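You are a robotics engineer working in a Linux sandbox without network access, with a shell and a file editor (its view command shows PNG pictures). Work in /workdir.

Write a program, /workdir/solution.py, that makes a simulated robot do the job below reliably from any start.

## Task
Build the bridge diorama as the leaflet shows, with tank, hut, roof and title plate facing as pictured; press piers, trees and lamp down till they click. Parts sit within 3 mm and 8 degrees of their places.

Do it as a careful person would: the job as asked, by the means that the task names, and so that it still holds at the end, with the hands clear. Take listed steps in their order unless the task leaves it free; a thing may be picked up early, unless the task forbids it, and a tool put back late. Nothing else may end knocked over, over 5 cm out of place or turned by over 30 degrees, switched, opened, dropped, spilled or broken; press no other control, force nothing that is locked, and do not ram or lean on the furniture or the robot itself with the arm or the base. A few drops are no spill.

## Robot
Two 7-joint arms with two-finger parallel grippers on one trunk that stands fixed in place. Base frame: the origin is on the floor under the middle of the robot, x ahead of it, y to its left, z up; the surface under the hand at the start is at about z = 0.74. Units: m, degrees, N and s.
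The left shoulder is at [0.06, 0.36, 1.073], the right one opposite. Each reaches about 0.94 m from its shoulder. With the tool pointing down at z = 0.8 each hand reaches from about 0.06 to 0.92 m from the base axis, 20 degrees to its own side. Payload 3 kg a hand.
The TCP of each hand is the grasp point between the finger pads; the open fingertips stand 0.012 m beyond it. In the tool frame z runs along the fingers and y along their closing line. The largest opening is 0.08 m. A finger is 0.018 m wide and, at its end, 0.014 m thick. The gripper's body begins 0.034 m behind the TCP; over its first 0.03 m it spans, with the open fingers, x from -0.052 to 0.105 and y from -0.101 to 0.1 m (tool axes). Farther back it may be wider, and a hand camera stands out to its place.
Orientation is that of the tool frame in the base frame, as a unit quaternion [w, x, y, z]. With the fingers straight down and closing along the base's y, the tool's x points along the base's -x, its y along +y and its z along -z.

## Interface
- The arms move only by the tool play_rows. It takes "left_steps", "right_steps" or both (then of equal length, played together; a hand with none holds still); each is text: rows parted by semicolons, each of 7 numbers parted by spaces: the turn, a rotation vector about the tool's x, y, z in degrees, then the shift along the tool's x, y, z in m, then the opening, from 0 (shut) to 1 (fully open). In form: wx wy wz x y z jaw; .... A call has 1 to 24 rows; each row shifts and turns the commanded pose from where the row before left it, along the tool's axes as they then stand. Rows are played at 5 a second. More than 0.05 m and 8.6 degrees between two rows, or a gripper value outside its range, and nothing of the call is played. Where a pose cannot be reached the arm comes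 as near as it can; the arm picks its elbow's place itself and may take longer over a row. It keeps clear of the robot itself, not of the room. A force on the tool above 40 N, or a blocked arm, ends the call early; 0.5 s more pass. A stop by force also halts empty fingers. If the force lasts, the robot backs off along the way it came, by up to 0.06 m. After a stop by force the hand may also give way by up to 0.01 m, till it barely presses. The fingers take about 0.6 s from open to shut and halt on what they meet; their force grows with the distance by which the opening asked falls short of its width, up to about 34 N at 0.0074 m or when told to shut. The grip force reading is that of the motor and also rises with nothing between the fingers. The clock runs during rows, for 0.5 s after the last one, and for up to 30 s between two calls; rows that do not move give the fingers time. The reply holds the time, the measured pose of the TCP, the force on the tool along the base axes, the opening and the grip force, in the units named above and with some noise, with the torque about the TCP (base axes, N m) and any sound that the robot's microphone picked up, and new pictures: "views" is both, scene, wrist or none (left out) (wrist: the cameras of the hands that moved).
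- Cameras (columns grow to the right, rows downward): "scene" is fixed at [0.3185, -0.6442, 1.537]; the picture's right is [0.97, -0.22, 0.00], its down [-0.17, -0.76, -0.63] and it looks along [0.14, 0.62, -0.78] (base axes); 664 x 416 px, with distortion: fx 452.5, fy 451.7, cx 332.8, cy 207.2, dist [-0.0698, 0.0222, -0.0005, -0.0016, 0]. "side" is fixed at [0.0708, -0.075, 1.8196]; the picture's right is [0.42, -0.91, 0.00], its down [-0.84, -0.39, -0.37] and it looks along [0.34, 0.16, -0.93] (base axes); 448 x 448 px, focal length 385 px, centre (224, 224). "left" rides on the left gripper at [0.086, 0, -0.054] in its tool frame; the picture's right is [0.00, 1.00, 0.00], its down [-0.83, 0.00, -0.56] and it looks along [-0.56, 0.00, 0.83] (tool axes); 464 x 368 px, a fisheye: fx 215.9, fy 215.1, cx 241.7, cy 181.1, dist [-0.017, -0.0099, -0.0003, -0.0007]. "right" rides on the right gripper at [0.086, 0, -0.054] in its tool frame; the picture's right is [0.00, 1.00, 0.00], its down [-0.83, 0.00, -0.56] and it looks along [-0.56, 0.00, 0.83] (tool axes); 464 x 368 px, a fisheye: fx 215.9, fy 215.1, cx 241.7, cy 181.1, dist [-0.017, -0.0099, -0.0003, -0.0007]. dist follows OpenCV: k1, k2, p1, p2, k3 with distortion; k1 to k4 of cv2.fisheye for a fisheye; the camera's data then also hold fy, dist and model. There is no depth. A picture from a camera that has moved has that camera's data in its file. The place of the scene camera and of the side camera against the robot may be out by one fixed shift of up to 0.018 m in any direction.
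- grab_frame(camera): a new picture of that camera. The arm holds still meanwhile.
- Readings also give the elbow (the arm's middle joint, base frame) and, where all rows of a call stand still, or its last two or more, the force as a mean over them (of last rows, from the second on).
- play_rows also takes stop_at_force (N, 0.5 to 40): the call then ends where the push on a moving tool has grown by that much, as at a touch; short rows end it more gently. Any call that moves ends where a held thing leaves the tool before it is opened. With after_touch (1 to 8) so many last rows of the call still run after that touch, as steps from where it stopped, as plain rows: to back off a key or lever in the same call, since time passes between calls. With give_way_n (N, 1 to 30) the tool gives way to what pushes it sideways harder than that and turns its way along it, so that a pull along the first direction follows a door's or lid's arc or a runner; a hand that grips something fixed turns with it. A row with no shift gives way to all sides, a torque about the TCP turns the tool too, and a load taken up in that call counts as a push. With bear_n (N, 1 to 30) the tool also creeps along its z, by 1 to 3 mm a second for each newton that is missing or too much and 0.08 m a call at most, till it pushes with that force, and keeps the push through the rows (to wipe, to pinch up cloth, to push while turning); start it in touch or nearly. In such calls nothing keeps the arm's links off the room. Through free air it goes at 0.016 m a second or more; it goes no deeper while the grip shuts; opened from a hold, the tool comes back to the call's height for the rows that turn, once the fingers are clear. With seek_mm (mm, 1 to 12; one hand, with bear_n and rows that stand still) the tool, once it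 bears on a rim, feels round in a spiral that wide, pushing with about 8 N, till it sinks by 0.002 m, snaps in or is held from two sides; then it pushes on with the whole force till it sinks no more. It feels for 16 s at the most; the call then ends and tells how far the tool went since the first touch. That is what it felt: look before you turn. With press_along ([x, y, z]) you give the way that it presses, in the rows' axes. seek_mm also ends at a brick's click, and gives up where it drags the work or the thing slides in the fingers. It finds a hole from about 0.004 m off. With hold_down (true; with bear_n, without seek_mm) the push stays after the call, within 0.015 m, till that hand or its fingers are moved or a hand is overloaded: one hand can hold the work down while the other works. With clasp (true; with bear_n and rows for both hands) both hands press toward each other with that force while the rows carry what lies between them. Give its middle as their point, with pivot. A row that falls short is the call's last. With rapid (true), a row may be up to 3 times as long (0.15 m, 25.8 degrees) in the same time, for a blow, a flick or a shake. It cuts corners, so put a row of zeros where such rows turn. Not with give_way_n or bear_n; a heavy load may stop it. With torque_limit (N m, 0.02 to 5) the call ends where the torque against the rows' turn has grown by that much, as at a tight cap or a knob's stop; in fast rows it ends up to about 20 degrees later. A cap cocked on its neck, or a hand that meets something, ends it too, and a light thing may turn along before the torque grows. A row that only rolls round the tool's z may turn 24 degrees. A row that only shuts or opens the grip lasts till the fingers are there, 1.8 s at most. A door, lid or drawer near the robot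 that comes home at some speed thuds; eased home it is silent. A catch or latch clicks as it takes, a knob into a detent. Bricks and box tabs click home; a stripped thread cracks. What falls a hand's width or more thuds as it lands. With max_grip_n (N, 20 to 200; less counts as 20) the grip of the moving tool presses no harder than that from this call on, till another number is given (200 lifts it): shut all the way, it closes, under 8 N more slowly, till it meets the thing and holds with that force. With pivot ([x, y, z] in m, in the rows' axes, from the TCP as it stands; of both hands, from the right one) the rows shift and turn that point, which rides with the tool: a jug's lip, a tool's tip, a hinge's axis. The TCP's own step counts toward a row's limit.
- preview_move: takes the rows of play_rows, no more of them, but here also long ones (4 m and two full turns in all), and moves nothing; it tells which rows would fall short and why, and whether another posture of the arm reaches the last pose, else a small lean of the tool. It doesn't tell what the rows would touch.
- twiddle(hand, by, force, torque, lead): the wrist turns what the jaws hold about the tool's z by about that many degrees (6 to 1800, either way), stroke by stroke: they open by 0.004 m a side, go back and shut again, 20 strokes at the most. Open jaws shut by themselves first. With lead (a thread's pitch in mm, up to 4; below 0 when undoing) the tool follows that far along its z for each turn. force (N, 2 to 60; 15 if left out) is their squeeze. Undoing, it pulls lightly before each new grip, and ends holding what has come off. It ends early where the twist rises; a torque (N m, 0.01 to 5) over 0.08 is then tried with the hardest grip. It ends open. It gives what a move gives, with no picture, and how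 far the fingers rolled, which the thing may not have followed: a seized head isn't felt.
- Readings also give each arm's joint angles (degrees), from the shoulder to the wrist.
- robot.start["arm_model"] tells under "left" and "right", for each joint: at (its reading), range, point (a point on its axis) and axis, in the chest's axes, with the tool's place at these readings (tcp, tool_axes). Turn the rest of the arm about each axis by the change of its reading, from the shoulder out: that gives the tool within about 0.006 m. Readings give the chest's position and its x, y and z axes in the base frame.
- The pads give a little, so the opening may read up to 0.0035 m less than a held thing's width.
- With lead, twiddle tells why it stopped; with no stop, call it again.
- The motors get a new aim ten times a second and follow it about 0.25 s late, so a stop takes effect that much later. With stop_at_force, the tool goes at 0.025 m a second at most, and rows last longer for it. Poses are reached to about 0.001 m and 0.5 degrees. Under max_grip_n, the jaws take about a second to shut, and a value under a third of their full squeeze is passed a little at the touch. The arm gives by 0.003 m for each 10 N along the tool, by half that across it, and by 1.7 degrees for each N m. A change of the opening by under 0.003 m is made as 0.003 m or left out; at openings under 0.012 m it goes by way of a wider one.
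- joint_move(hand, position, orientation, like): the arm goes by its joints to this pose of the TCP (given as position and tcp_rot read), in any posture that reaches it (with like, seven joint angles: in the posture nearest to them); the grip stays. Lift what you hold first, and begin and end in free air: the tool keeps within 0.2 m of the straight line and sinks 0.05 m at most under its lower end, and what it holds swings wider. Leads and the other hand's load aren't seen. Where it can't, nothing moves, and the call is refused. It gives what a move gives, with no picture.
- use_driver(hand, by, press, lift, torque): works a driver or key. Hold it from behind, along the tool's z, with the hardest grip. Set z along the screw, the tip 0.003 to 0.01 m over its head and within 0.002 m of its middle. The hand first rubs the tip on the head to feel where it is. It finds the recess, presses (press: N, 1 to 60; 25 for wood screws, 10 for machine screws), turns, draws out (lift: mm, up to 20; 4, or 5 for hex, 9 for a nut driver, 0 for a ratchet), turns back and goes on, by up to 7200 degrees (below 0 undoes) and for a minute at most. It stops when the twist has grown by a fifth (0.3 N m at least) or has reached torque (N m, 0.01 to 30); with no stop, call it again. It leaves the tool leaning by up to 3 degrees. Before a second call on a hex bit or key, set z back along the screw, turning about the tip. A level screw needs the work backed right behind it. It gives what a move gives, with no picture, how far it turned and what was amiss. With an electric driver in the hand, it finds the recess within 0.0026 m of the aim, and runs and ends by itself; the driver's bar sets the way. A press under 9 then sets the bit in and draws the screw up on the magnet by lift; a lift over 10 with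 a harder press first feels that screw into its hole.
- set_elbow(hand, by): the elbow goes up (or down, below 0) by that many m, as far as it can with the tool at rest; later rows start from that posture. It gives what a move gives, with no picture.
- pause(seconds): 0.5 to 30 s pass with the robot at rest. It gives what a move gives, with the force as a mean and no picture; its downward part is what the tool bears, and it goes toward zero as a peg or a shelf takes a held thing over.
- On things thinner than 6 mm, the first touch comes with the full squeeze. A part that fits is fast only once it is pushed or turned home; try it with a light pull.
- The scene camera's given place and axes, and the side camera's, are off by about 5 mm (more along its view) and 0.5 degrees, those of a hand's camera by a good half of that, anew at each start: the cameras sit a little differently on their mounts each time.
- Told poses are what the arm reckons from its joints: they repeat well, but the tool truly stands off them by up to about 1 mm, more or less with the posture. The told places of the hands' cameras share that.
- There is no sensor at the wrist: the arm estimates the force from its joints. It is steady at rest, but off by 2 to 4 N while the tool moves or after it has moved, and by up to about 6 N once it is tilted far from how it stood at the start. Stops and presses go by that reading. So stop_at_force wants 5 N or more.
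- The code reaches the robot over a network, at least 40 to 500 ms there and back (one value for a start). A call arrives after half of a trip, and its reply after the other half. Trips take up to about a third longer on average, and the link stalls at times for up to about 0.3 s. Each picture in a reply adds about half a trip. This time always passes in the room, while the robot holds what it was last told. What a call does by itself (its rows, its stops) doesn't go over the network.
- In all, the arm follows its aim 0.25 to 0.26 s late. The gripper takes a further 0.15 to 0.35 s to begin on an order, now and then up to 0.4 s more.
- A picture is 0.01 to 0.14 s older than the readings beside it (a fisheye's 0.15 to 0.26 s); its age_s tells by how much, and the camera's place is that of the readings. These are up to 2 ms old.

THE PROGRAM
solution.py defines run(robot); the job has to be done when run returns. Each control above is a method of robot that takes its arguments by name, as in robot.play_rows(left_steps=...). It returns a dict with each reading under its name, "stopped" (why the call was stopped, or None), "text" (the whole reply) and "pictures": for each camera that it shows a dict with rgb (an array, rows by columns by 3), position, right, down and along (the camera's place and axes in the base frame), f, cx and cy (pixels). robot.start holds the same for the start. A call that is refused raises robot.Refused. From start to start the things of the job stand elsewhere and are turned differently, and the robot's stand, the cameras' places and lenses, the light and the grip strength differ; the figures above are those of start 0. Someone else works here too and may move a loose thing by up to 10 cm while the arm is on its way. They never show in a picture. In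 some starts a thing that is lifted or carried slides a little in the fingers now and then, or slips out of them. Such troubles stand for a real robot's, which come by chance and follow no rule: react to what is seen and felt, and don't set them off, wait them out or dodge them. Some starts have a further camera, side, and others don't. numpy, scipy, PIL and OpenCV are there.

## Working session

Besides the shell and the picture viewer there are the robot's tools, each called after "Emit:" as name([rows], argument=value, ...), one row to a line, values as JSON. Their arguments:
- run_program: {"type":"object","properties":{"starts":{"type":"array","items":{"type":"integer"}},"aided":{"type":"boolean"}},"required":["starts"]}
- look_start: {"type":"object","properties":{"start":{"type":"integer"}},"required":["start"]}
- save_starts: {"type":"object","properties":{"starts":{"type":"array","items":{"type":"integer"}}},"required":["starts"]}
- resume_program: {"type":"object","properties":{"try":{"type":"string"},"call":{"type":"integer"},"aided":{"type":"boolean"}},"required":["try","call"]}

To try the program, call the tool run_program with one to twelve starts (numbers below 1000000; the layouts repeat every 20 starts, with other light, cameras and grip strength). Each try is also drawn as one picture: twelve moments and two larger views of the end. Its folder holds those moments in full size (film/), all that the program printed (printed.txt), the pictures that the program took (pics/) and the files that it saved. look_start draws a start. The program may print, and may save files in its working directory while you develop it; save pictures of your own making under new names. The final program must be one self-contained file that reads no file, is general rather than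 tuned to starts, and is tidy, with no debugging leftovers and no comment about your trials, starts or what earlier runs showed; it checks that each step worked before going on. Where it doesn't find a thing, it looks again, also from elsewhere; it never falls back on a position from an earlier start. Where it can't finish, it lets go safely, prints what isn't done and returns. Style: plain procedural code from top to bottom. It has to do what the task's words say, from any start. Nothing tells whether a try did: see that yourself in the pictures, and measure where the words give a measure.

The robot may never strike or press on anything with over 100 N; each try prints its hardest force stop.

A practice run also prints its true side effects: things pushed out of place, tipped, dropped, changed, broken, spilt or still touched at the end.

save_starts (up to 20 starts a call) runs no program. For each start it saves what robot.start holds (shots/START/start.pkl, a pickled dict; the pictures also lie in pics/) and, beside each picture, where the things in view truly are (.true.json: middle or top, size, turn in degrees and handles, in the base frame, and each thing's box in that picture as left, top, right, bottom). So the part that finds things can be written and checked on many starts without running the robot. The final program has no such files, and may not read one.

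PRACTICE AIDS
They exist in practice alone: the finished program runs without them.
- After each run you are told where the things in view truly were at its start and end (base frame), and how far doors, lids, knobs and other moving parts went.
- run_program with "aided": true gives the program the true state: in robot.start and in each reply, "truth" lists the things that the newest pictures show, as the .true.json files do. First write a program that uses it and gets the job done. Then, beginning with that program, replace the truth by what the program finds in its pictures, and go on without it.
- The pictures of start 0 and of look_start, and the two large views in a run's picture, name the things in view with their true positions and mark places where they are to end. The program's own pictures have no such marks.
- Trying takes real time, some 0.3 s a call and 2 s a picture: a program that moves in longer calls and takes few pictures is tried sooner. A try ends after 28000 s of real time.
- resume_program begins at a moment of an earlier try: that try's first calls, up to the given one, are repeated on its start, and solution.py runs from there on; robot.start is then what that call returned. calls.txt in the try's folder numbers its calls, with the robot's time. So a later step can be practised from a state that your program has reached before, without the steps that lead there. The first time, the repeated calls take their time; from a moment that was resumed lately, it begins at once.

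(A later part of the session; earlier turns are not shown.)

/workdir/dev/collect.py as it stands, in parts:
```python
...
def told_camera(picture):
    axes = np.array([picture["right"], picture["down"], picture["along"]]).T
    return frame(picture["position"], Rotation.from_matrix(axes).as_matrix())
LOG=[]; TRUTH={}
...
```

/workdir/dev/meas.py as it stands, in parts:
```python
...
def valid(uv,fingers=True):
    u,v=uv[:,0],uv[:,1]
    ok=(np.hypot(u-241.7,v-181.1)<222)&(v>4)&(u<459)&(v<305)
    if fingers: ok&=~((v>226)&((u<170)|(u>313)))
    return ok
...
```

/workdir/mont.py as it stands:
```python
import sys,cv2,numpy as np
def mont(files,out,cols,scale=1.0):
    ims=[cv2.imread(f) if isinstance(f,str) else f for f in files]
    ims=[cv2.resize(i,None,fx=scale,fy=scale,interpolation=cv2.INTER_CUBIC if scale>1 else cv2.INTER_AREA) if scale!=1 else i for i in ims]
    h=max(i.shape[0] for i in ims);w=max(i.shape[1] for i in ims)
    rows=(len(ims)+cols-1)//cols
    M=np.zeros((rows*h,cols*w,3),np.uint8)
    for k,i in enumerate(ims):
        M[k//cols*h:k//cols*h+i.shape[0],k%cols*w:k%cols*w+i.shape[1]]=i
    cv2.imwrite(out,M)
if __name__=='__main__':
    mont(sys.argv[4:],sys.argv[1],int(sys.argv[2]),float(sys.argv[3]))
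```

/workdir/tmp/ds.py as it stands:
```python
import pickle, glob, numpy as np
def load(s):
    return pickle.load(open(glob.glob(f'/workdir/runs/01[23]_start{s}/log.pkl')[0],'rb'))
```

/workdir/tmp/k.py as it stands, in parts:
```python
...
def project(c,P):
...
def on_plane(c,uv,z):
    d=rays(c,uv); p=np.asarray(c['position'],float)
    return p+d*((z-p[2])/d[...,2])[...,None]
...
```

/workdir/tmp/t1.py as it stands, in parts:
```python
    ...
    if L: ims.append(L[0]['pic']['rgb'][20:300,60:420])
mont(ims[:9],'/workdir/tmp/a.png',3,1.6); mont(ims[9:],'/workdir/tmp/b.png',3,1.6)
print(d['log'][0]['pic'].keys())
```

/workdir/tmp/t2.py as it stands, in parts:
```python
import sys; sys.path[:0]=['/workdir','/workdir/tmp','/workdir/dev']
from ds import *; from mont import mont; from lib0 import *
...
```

View /workdir/tmp/a.png

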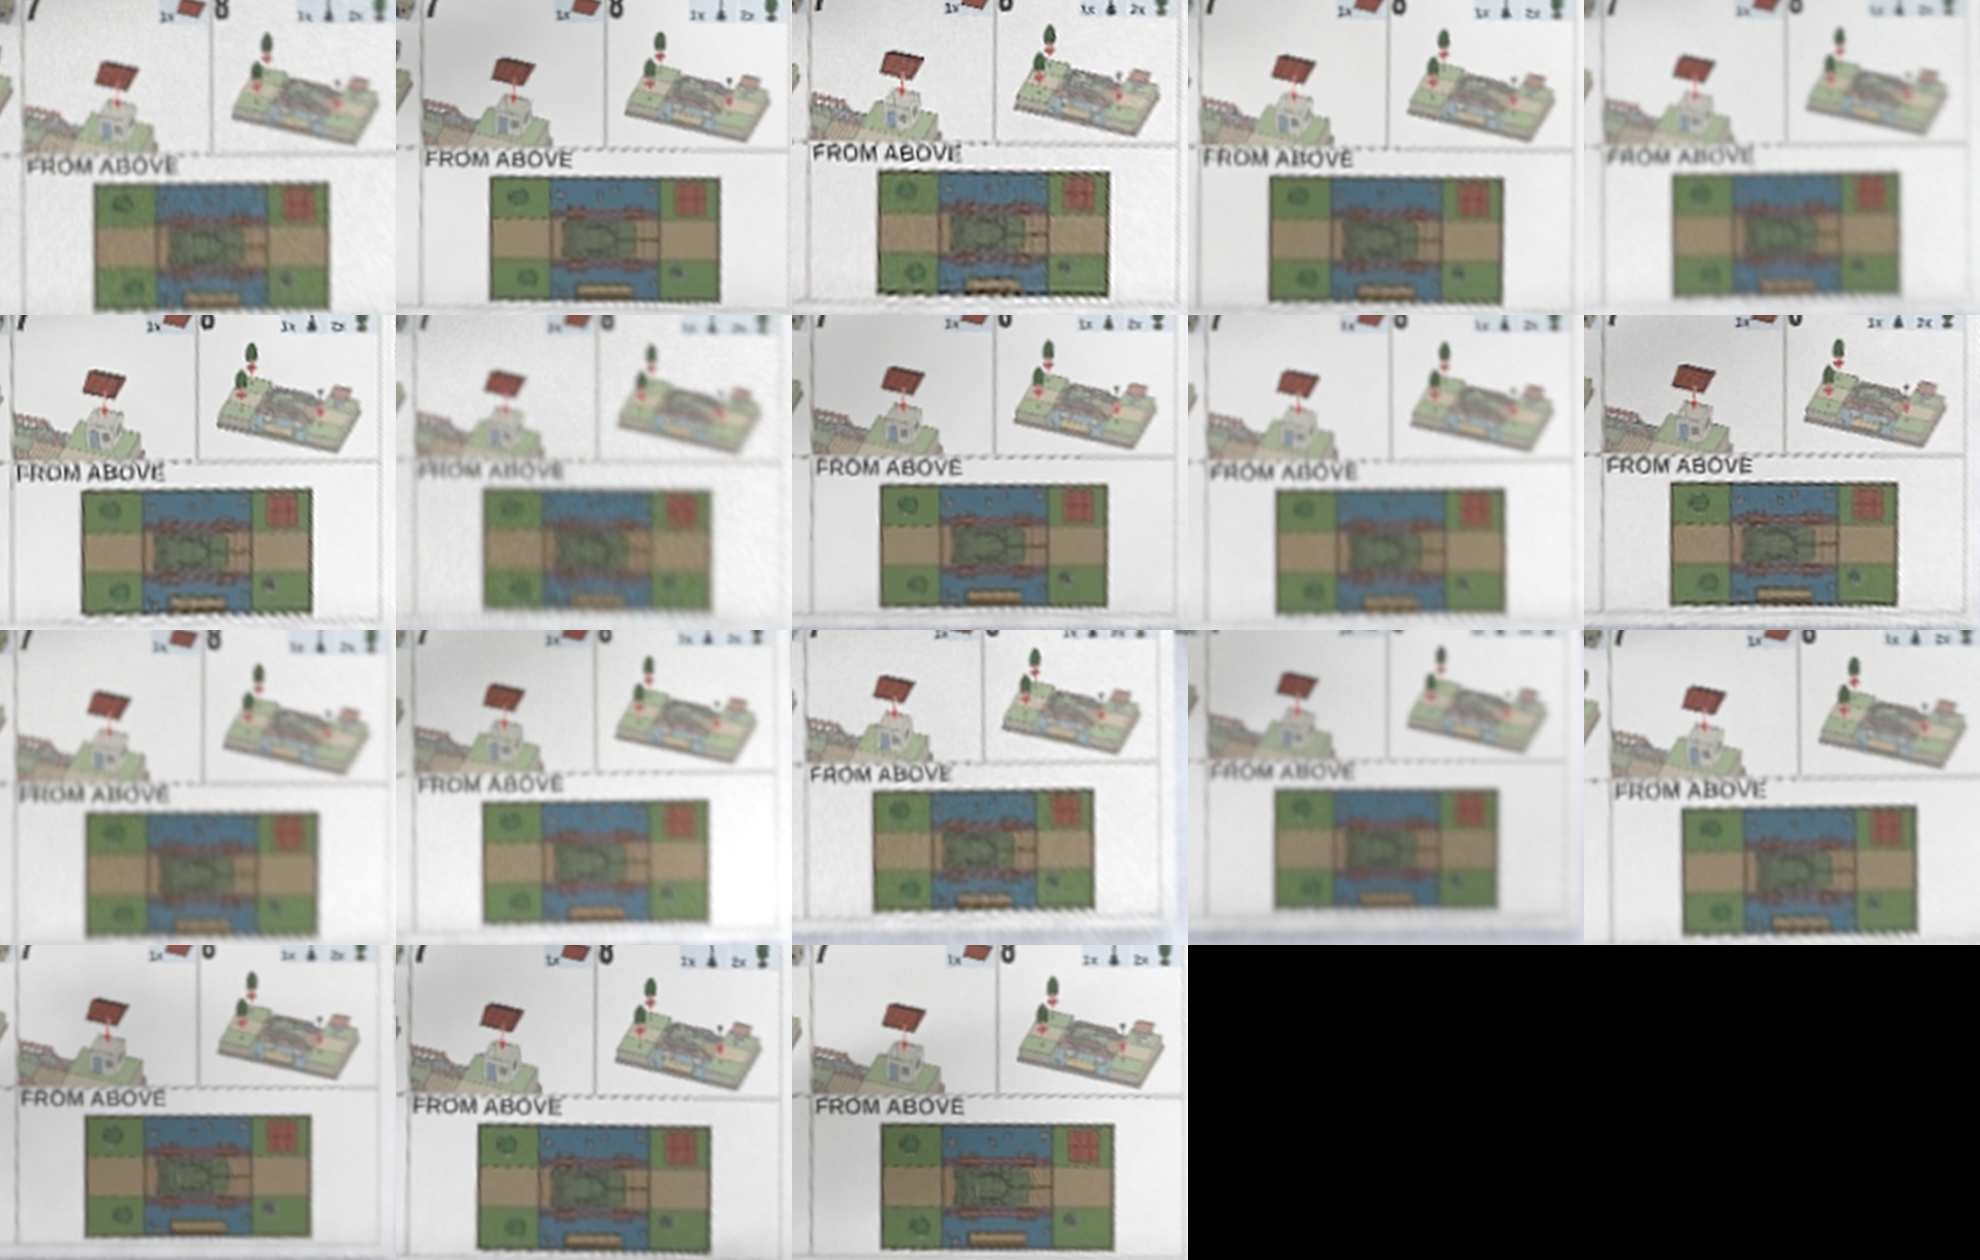

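```bash
cd /workdir && export OMP_NUM_THREADS=1 OPENBLAS_NUM_THREADS=1 && cat >> tmp/ds.py <<'EOF'
def things(e):
    t=e['truth']; return [x for x in (t['things'] if isinstance(t,dict) else t) if 'size' in x]
def named(e,n): return [x for x in things(e) if x['name'].split()[-1]==n]
EOF
cat > tmp/t3.py <<'EOF'
import sys; sys.path[:0]=['/workdir','/workdir/tmp','/workdir/dev']
from ds import *; from mont import mont; from lib0 import *; from v import pin,gam
ims=[]
for s in range(20):
    d=load(s)
    for e in [e for e in d['log'] if e['tag']=='model']:
        T=named(e,'model')[0]
        if s==0: print(T)
        im=gam(pin(e['pic'],T['centre'],0.075,480),0.8)[90:390].copy(); 
        rel=(np.array(e['pic']['position'])-T['centre'])@rz(T['yaw'])
        cv2.putText(im,f"{s} az{np.degrees(np.arctan2(rel[1],rel[0])):.0f} el{np.degrees(np.arcsin(rel[2]/np.linalg.norm(rel))):.0f}",(3,15),0,.5,(0,0,255)); ims.append(im)
mont(ims[:20],'/workdir/tmp/a.png',4,1)
mont(ims[20:],'/workdir/tmp/b.png',4,1)
EOF
python3 tmp/t3.py
```

```text
{'name': 'forest green model', 'centre': [0.354, -0.264, 0.757], 'size': [0.134, 0.05, 0.033], 'yaw': 169.0, 'tilt': 0, 'foot_top_z': [0.74, 0.773]}
{'name': 'forest green model', 'centre': [0.354, -0.264, 0.757], 'size': [0.134, 0.05, 0.033], 'yaw': 169.0, 'tilt': 0, 'foot_top_z': [0.74, 0.773]}
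```

View /workdir/tmp/a.png

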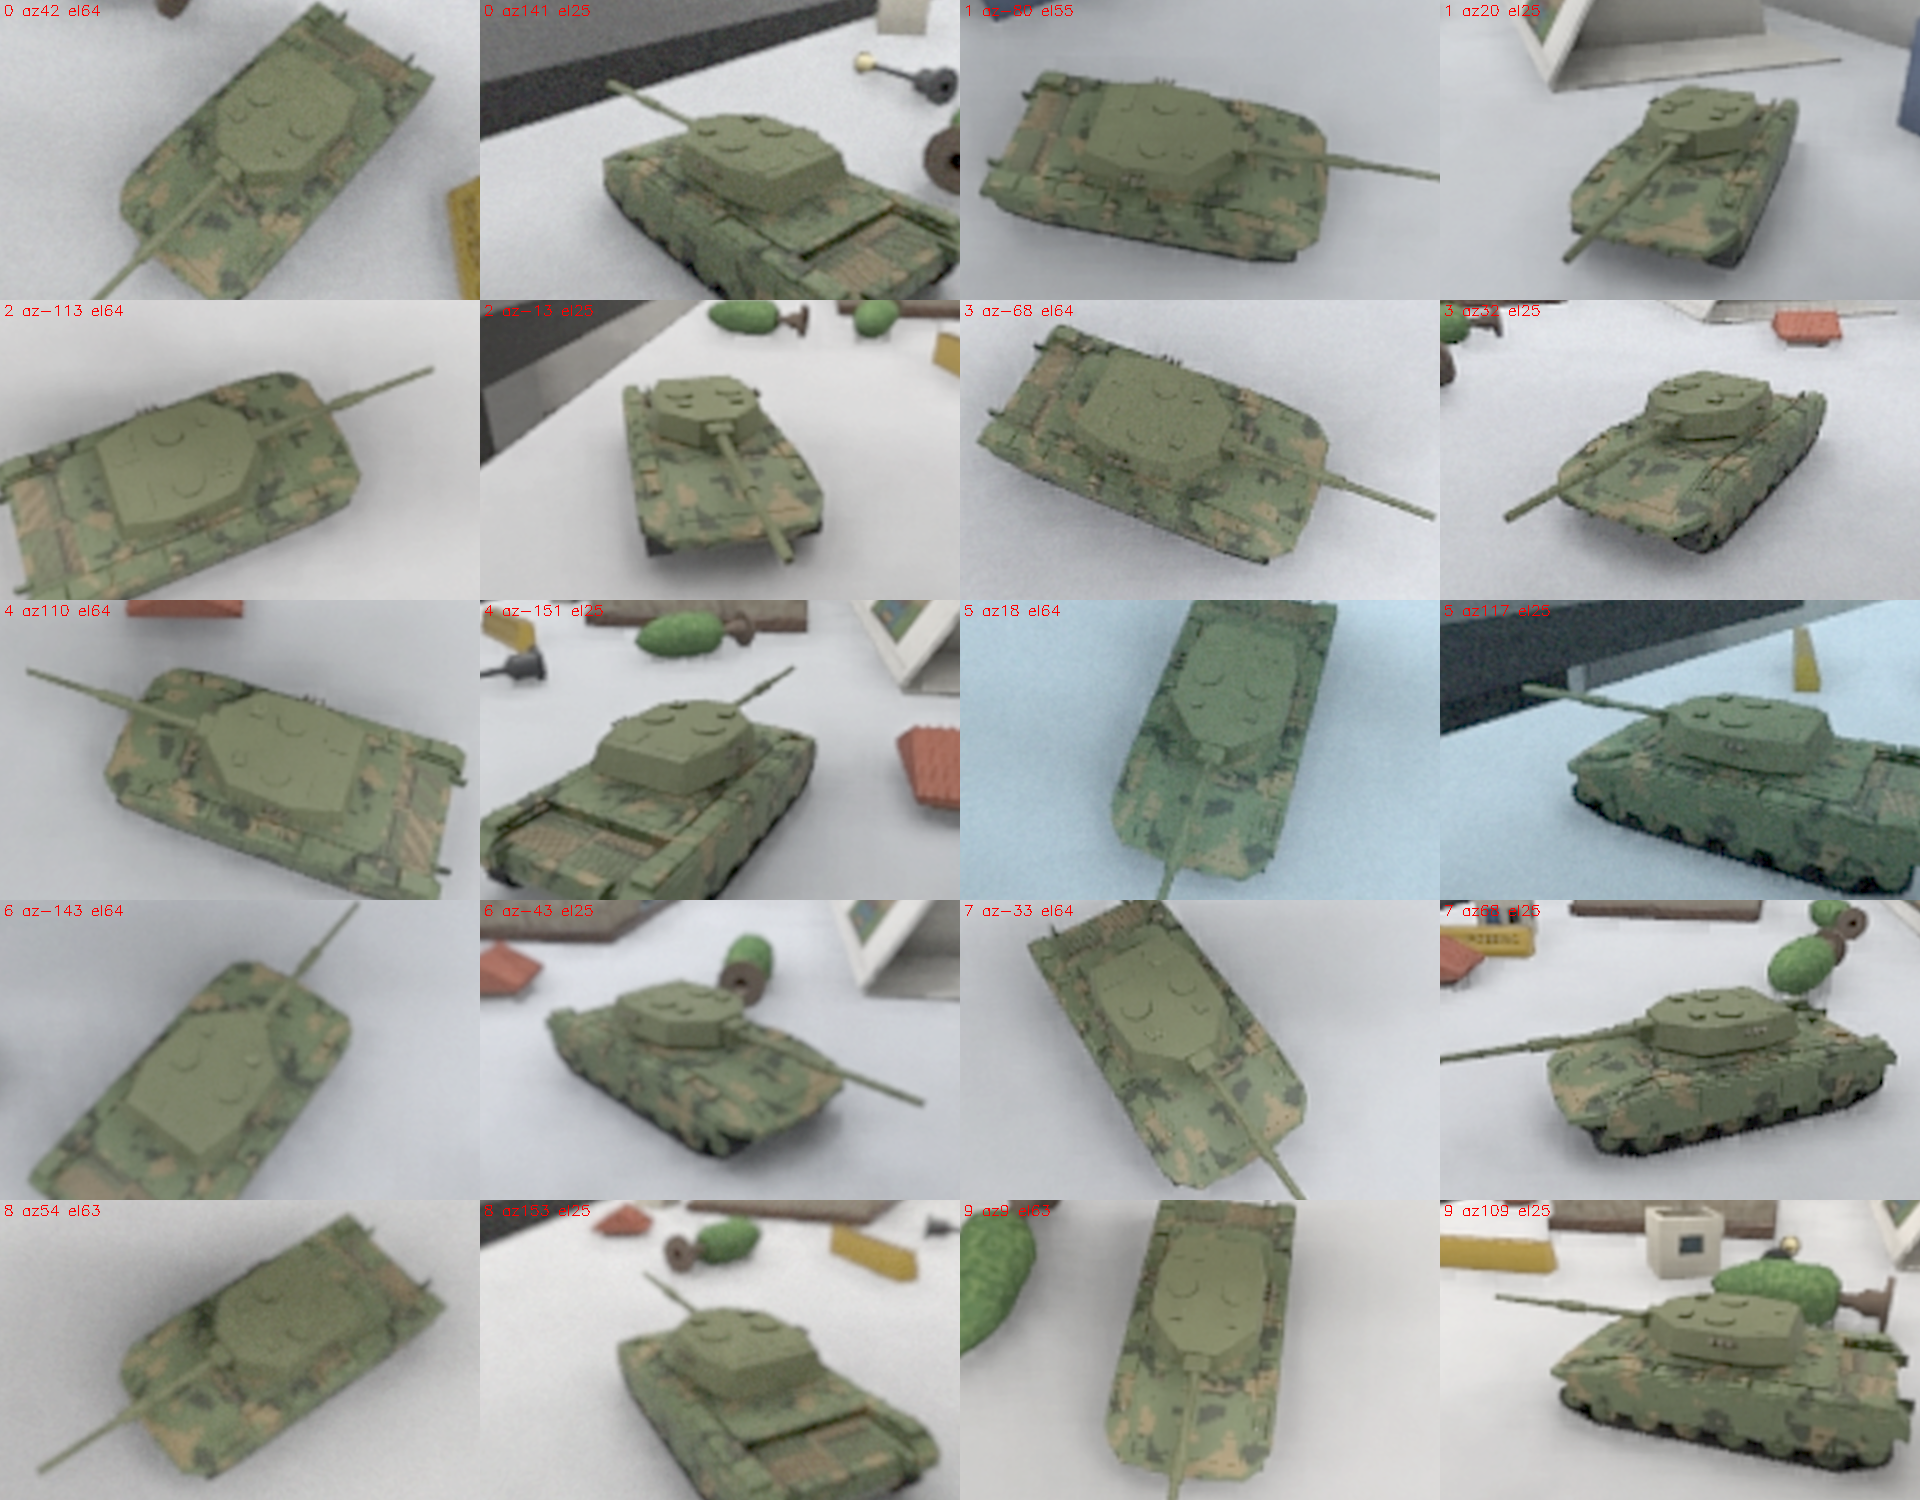

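```bash
cd /workdir && export OMP_NUM_THREADS=1 OPENBLAS_NUM_THREADS=1 && cat > tmp/t4.py <<'EOF'
import sys; sys.path[:0]=['/workdir','/workdir/tmp','/workdir/dev']
from ds import *; from mont import mont; from lib0 import *; from v import pin,gam
ims=[]
for s in map(int,sys.argv[1:]):
    d=load(s)
    ims+=[e['pic']['rgb'][...,::-1] for e in d['log'] if e['tag']=='survey']
mont(ims,'/workdir/tmp/a.png',4,1)
EOF
python3 tmp/t4.py 5 16
```

```text
(no output)
```

View /workdir/tmp/a.png

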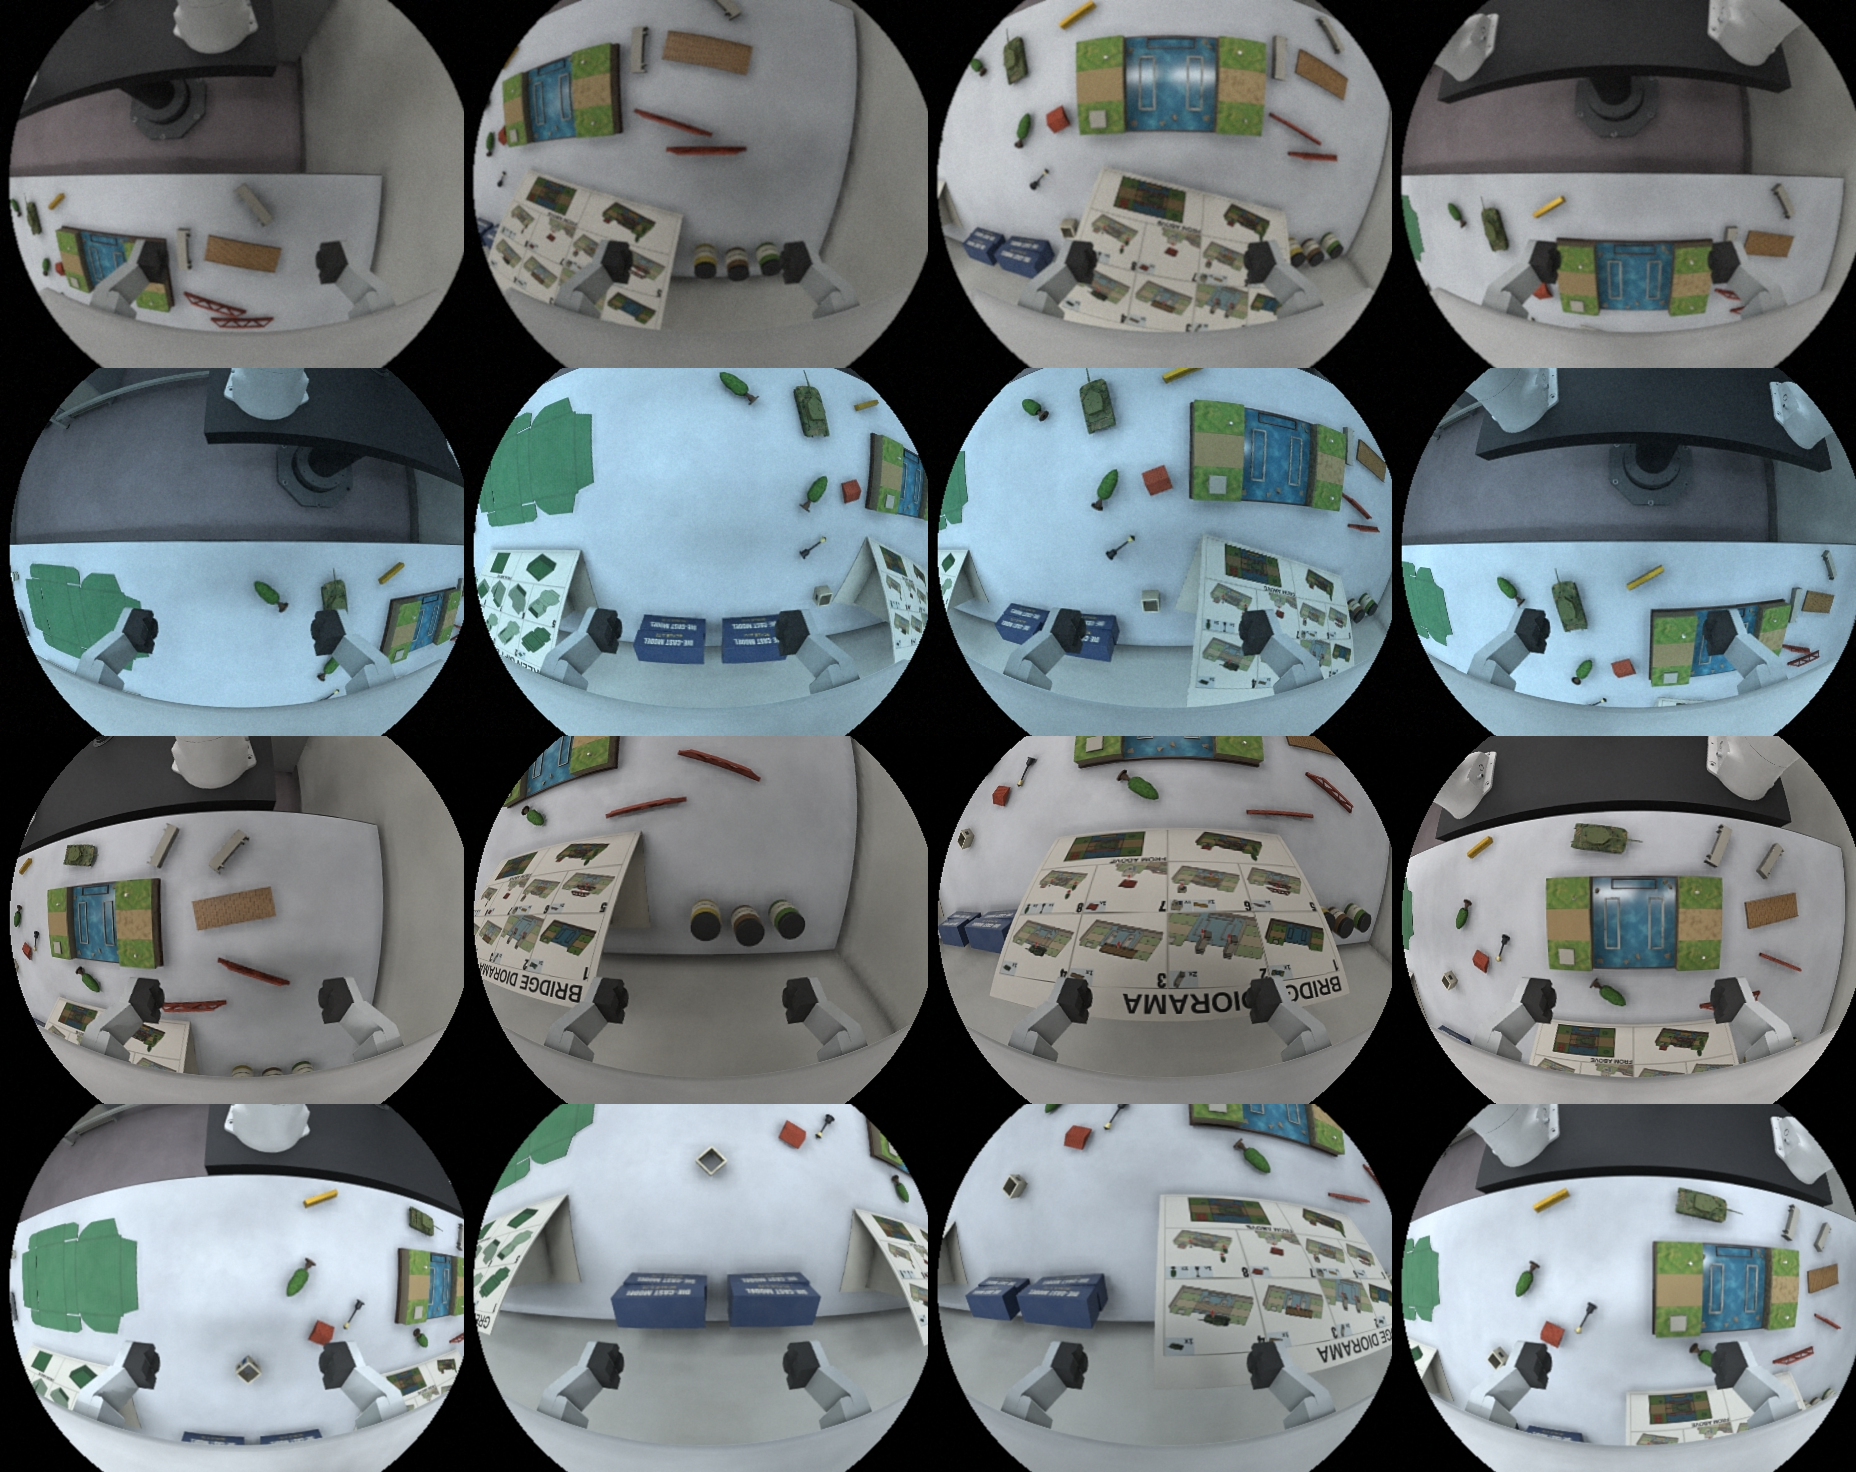

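```bash
cd /workdir && export OMP_NUM_THREADS=1 OPENBLAS_NUM_THREADS=1 && cat > tmp/t5.py <<'EOF'
import sys; sys.path[:0]=['/workdir','/workdir/tmp','/workdir/dev']
from ds import *; from mont import mont; from lib0 import *; from v import pin,gam; from meas import valid
ims=[]
xs=np.arange(1.2,0.05,-0.004); ys=np.arange(0.95,-0.95,-0.004)
P=np.stack([*np.meshgrid(xs,ys,indexing='ij'),np.full((len(xs),len(ys)),.74)],-1)
for s in range(20):
    d=load(s); best=np.zeros(P.shape[:2]); out=np.zeros(P.shape,np.uint8)
    for e in d['log']:
        if e['tag']!='survey': continue
        c=e['pic']; uv=project(c,P); ok=valid(uv.reshape(-1,2)).reshape(best.shape)
        w=ok/np.linalg.norm(P-c['position'],axis=2); uv=uv.astype(np.float32)
        im=cv2.remap(c['rgb'][...,::-1],uv[...,0],uv[...,1],cv2.INTER_LINEAR); m=w>best; out[m]=im[m]; best=np.maximum(best,w)
    out=gam(out,.8)
    for x in (.2,.4,.6,.8,1.0): out[int((1.2-x)/.004),::6]=(0,0,255)
    for y in (-.8,-.4,0,.4,.8): out[::6,int((.95-y)/.004)]=(0,0,255)
    cv2.putText(out,str(s),(3,15),0,.5,(0,255,255)); ims.append(out)
mont(ims,'/workdir/tmp/a.png',4,1)
EOF
python3 tmp/t5.py
```

```text
(no output)
```

View /workdir/tmp/a.png

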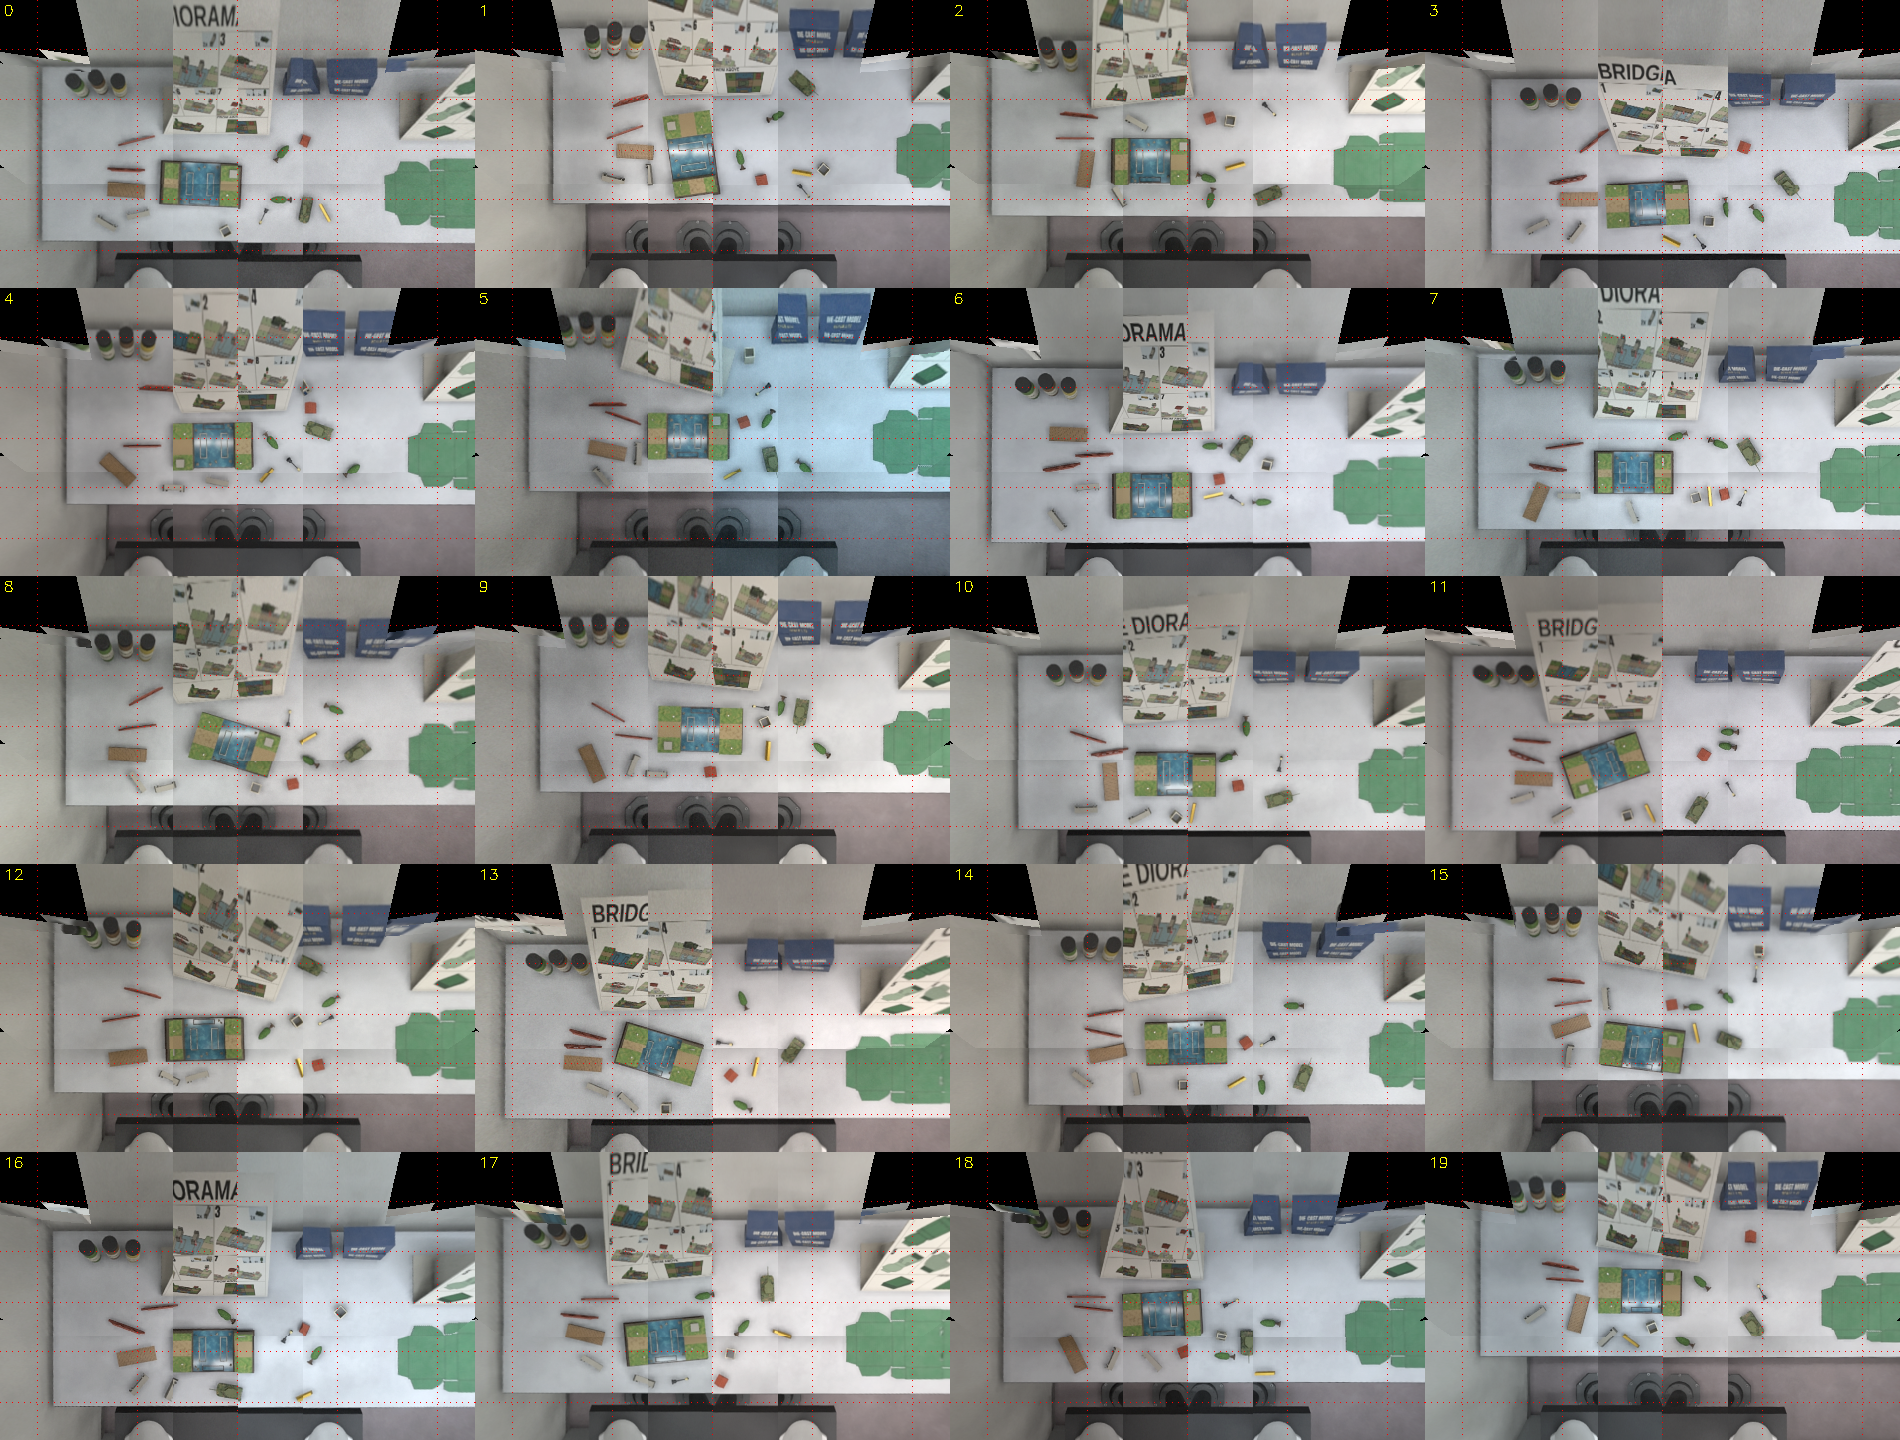

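```bash
cd /workdir && export OMP_NUM_THREADS=1 OPENBLAS_NUM_THREADS=1 && cat > tmp/t6.py <<'EOF'
import sys; sys.path[:0]=['/workdir','/workdir/tmp','/workdir/dev']
from ds import *; from mont import mont; from lib0 import *; from v import pin,gam; from meas import valid
ims=[]
for s in (1,5,11,16):
  d=load(s)
  for z,k in((0,0),(0.74,0),(0.74,1)):
    xs=np.arange(1.2,-0.6,-0.004); ys=np.arange(1.2,-0.2,-0.004)
    P=np.stack([*np.meshgrid(xs,ys,indexing='ij'),np.full((len(xs),len(ys)),z)],-1)
    c=d['log'][k]['pic']; uv=project(c,P).astype(np.float32)
    out=gam(cv2.remap(c['rgb'][...,::-1],uv[...,0],uv[...,1],cv2.INTER_LINEAR),.6)
    for x in (0,.2,.4,.6,.8,1.0): out[int((1.2-x)/.004),::6]=(0,0,255)
    for y in (0,.4,.5,.6,.7,.8,.9,1.0): out[::6,int((1.2-y)/.004)]=(0,0,255) if y!=.8 else (0,255,0)
    cv2.putText(out,f'{s} z{z}',(3,15),0,.5,(0,255,255)); ims.append(out)
mont(ims,'/workdir/tmp/a.png',6,0.9)
EOF
python3 tmp/t6.py; python3 -c "
import sys; sys.path[:0]=['/workdir']
from mont import mont
mont([f'/workdir/shots/{s}/pics/000_scene.png' for s in (1,5,9,11)],'/workdir/tmp/b.png',2,1)"
```

```text
(no output)
```

View /workdir/tmp/a.png

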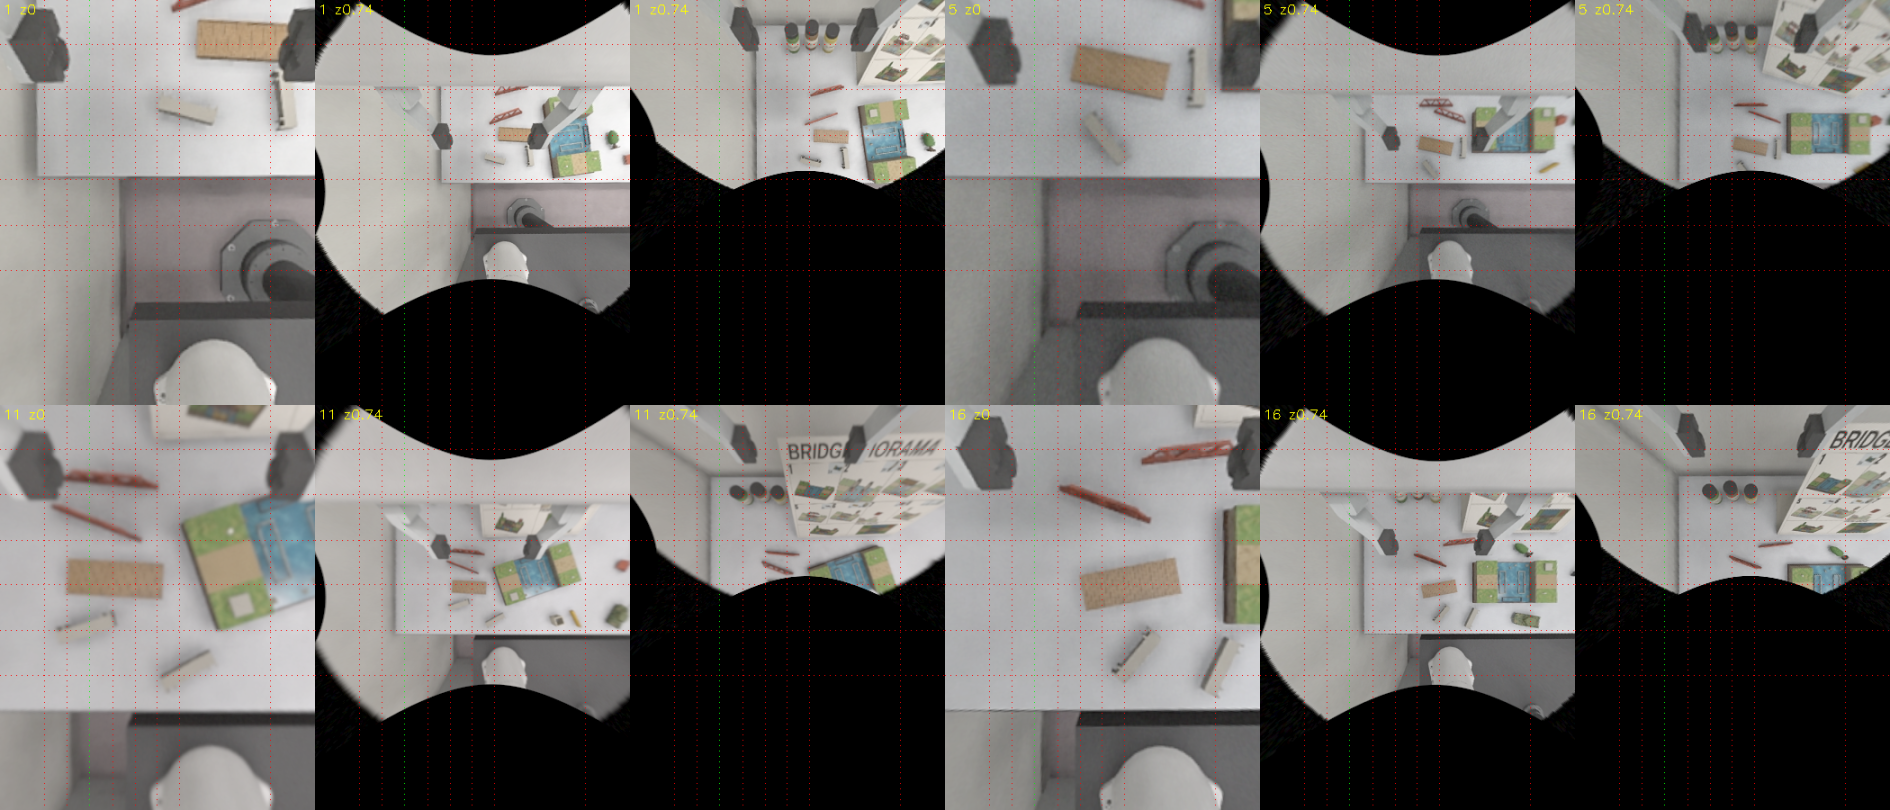

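View /workdir/tmp/b.png

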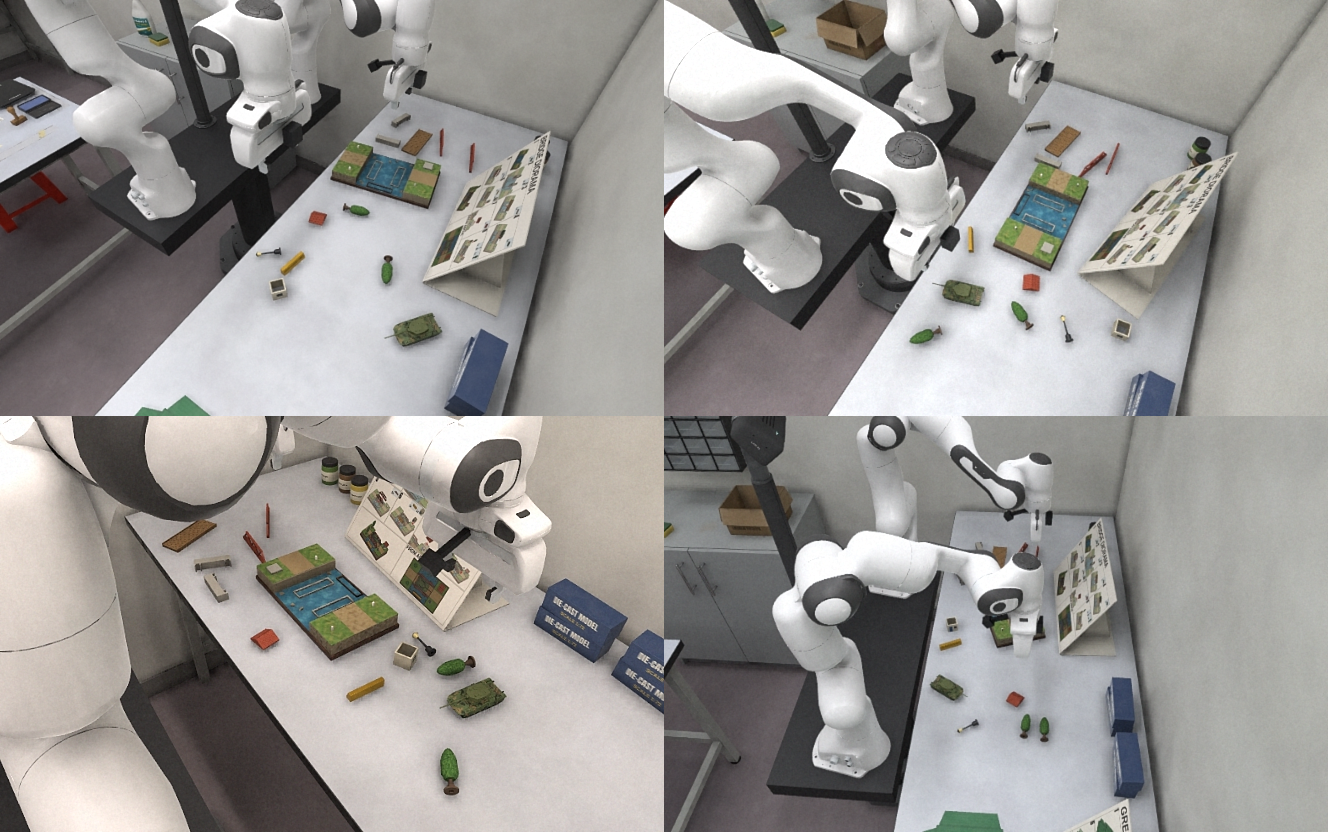

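```bash
cd /workdir && export OMP_NUM_THREADS=1 OPENBLAS_NUM_THREADS=1
cat > tmp/t7.py <<'EOF'
import sys; sys.path[:0]=['/workdir','/workdir/tmp','/workdir/dev']
from ds import *; from mont import mont; from lib0 import *; from v import pin,gam
ims=[]
for s in (3,10):
    d=load(s)
    for e in [e for e in d['log'] if e['tag']=='base'][:3]:
        T=named(e,'base')[0]
        ims.append(pin(e['pic'],T['centre'],0.19,640)[60:580])
mont(ims,'/workdir/tmp/a.png',3,1)
# table colour per picture
for s in (0,5,16):
    d=load(s)
    for h in ('left','right'):
        out=[]
        for e in [e for e in d['log'] if e['hand']==h][:14]:
            c=e['pic']; uv=np.stack(np.meshgrid(np.arange(100,380,4),np.arange(20,220,4)),-1).reshape(-1,2); P=on_plane(c,uv,.74)
            ok=(P[:,0]>.42)&(P[:,0]<.75)&(abs(P[:,1])<.55); px=c['rgb'][uv[ok,1],uv[ok,0]].astype(float)+1
            px=px[px.min(1)>=np.percentile(px.min(1),70)] if len(px) else np.ones((1,3))
            m=np.median(px,0); f=c['rgb'][325:345,200:280].reshape(-1,3).mean(0)
            out.append(f"{m[1]:.0f}/{np.log(m[0]/m[1]):+.2f}/{np.log(m[2]/m[1]):+.2f}[{f[1]:.0f}]")
        print(s,h,' '.join(out))
EOF
python3 tmp/t7.py
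```

```text
0 left 121/+0.06/-0.03[129] 176/-0.03/+0.01[128] 194/-0.02/+0.00[139] 190/-0.04/+0.02[145] 165/-0.03/+0.02[116] 150/-0.03/+0.01[110] 143/-0.03/-0.01[134] 195/-0.03/+0.01[168] 160/-0.04/+0.02[124] 99/+0.18/-0.26[116] 127/-0.03/+0.02[116] 125/-0.03/+0.02[104] 134/-0.04/+0.01[110]
0 right 184/-0.02/+0.02[167] 193/-0.02/+0.02[139] 195/-0.02/+0.02[142] 196/-0.02/+0.03[148] 177/-0.01/+0.01[100] 137/+0.06/-0.01[129] 179/-0.01/+0.02[149] 176/-0.01/+0.02[141] 186/+0.01/-0.01[143] 197/-0.02/+0.03[126] 167/-0.02/+0.01[158] 1/+0.00/+0.00[117] 206/-0.00/+0.02[133] 191/-0.01/+0.02[128]
5 left 179/-0.02/+0.02[123] 141/-0.02/+0.01[110] 178/-0.02/+0.02[142] 171/-0.02/+0.01[138] 162/-0.02/+0.02[138] 150/-0.02/+0.02[110] 170/-0.02/+0.02[127] 155/-0.02/+0.02[137] 145/-0.02/+0.02[114] 155/-0.02/+0.01[127] 165/-0.02/+0.01[135] 133/-0.02/+0.01[120] 131/-0.02/+0.01[121]
5 right 178/-0.21/+0.10[184] 206/-0.21/+0.11[161] 202/-0.21/+0.11[165] 203/-0.21/+0.11[175] 157/-0.21/+0.11[72] 165/-0.21/+0.11[136] 166/-0.21/+0.11[156] 155/-0.22/+0.11[130] 179/-0.21/+0.11[140] 164/-0.21/+0.10[161] 141/-0.21/+0.11[118] 142/-0.21/+0.11[142] 162/-0.21/+0.11[128] 166/-0.21/+0.11[140]
16 left 152/+0.00/+0.01[102] 161/+0.01/-0.01[109] 173/+0.01/-0.02[111] 173/+0.00/+0.02[129] 168/+0.00/+0.02[155] 163/+0.00/+0.02[82] 145/+0.01/-0.02[133] 156/+0.00/+0.01[133] 177/-0.01/+0.02[144] 151/-0.01/+0.02[103] 147/+0.00/+0.00[126] 140/+0.00/+0.01[80]
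16 right 225/-0.06/+0.06[135] 219/-0.06/+0.06[151] 195/-0.05/+0.04[138] 229/-0.06/+0.06[172] 201/-0.06/+0.05[88] 167/-0.06/+0.05[157] 199/-0.06/+0.05[174] 201/-0.06/+0.05[161] 192/-0.03/-0.02[155] 133/-0.25/-0.61[124] 134/+0.08/-0.23[149] 204/-0.06/+0.06[134] 211/-0.06/+0.06[163] 202/-0.06/+0.05[122]
```

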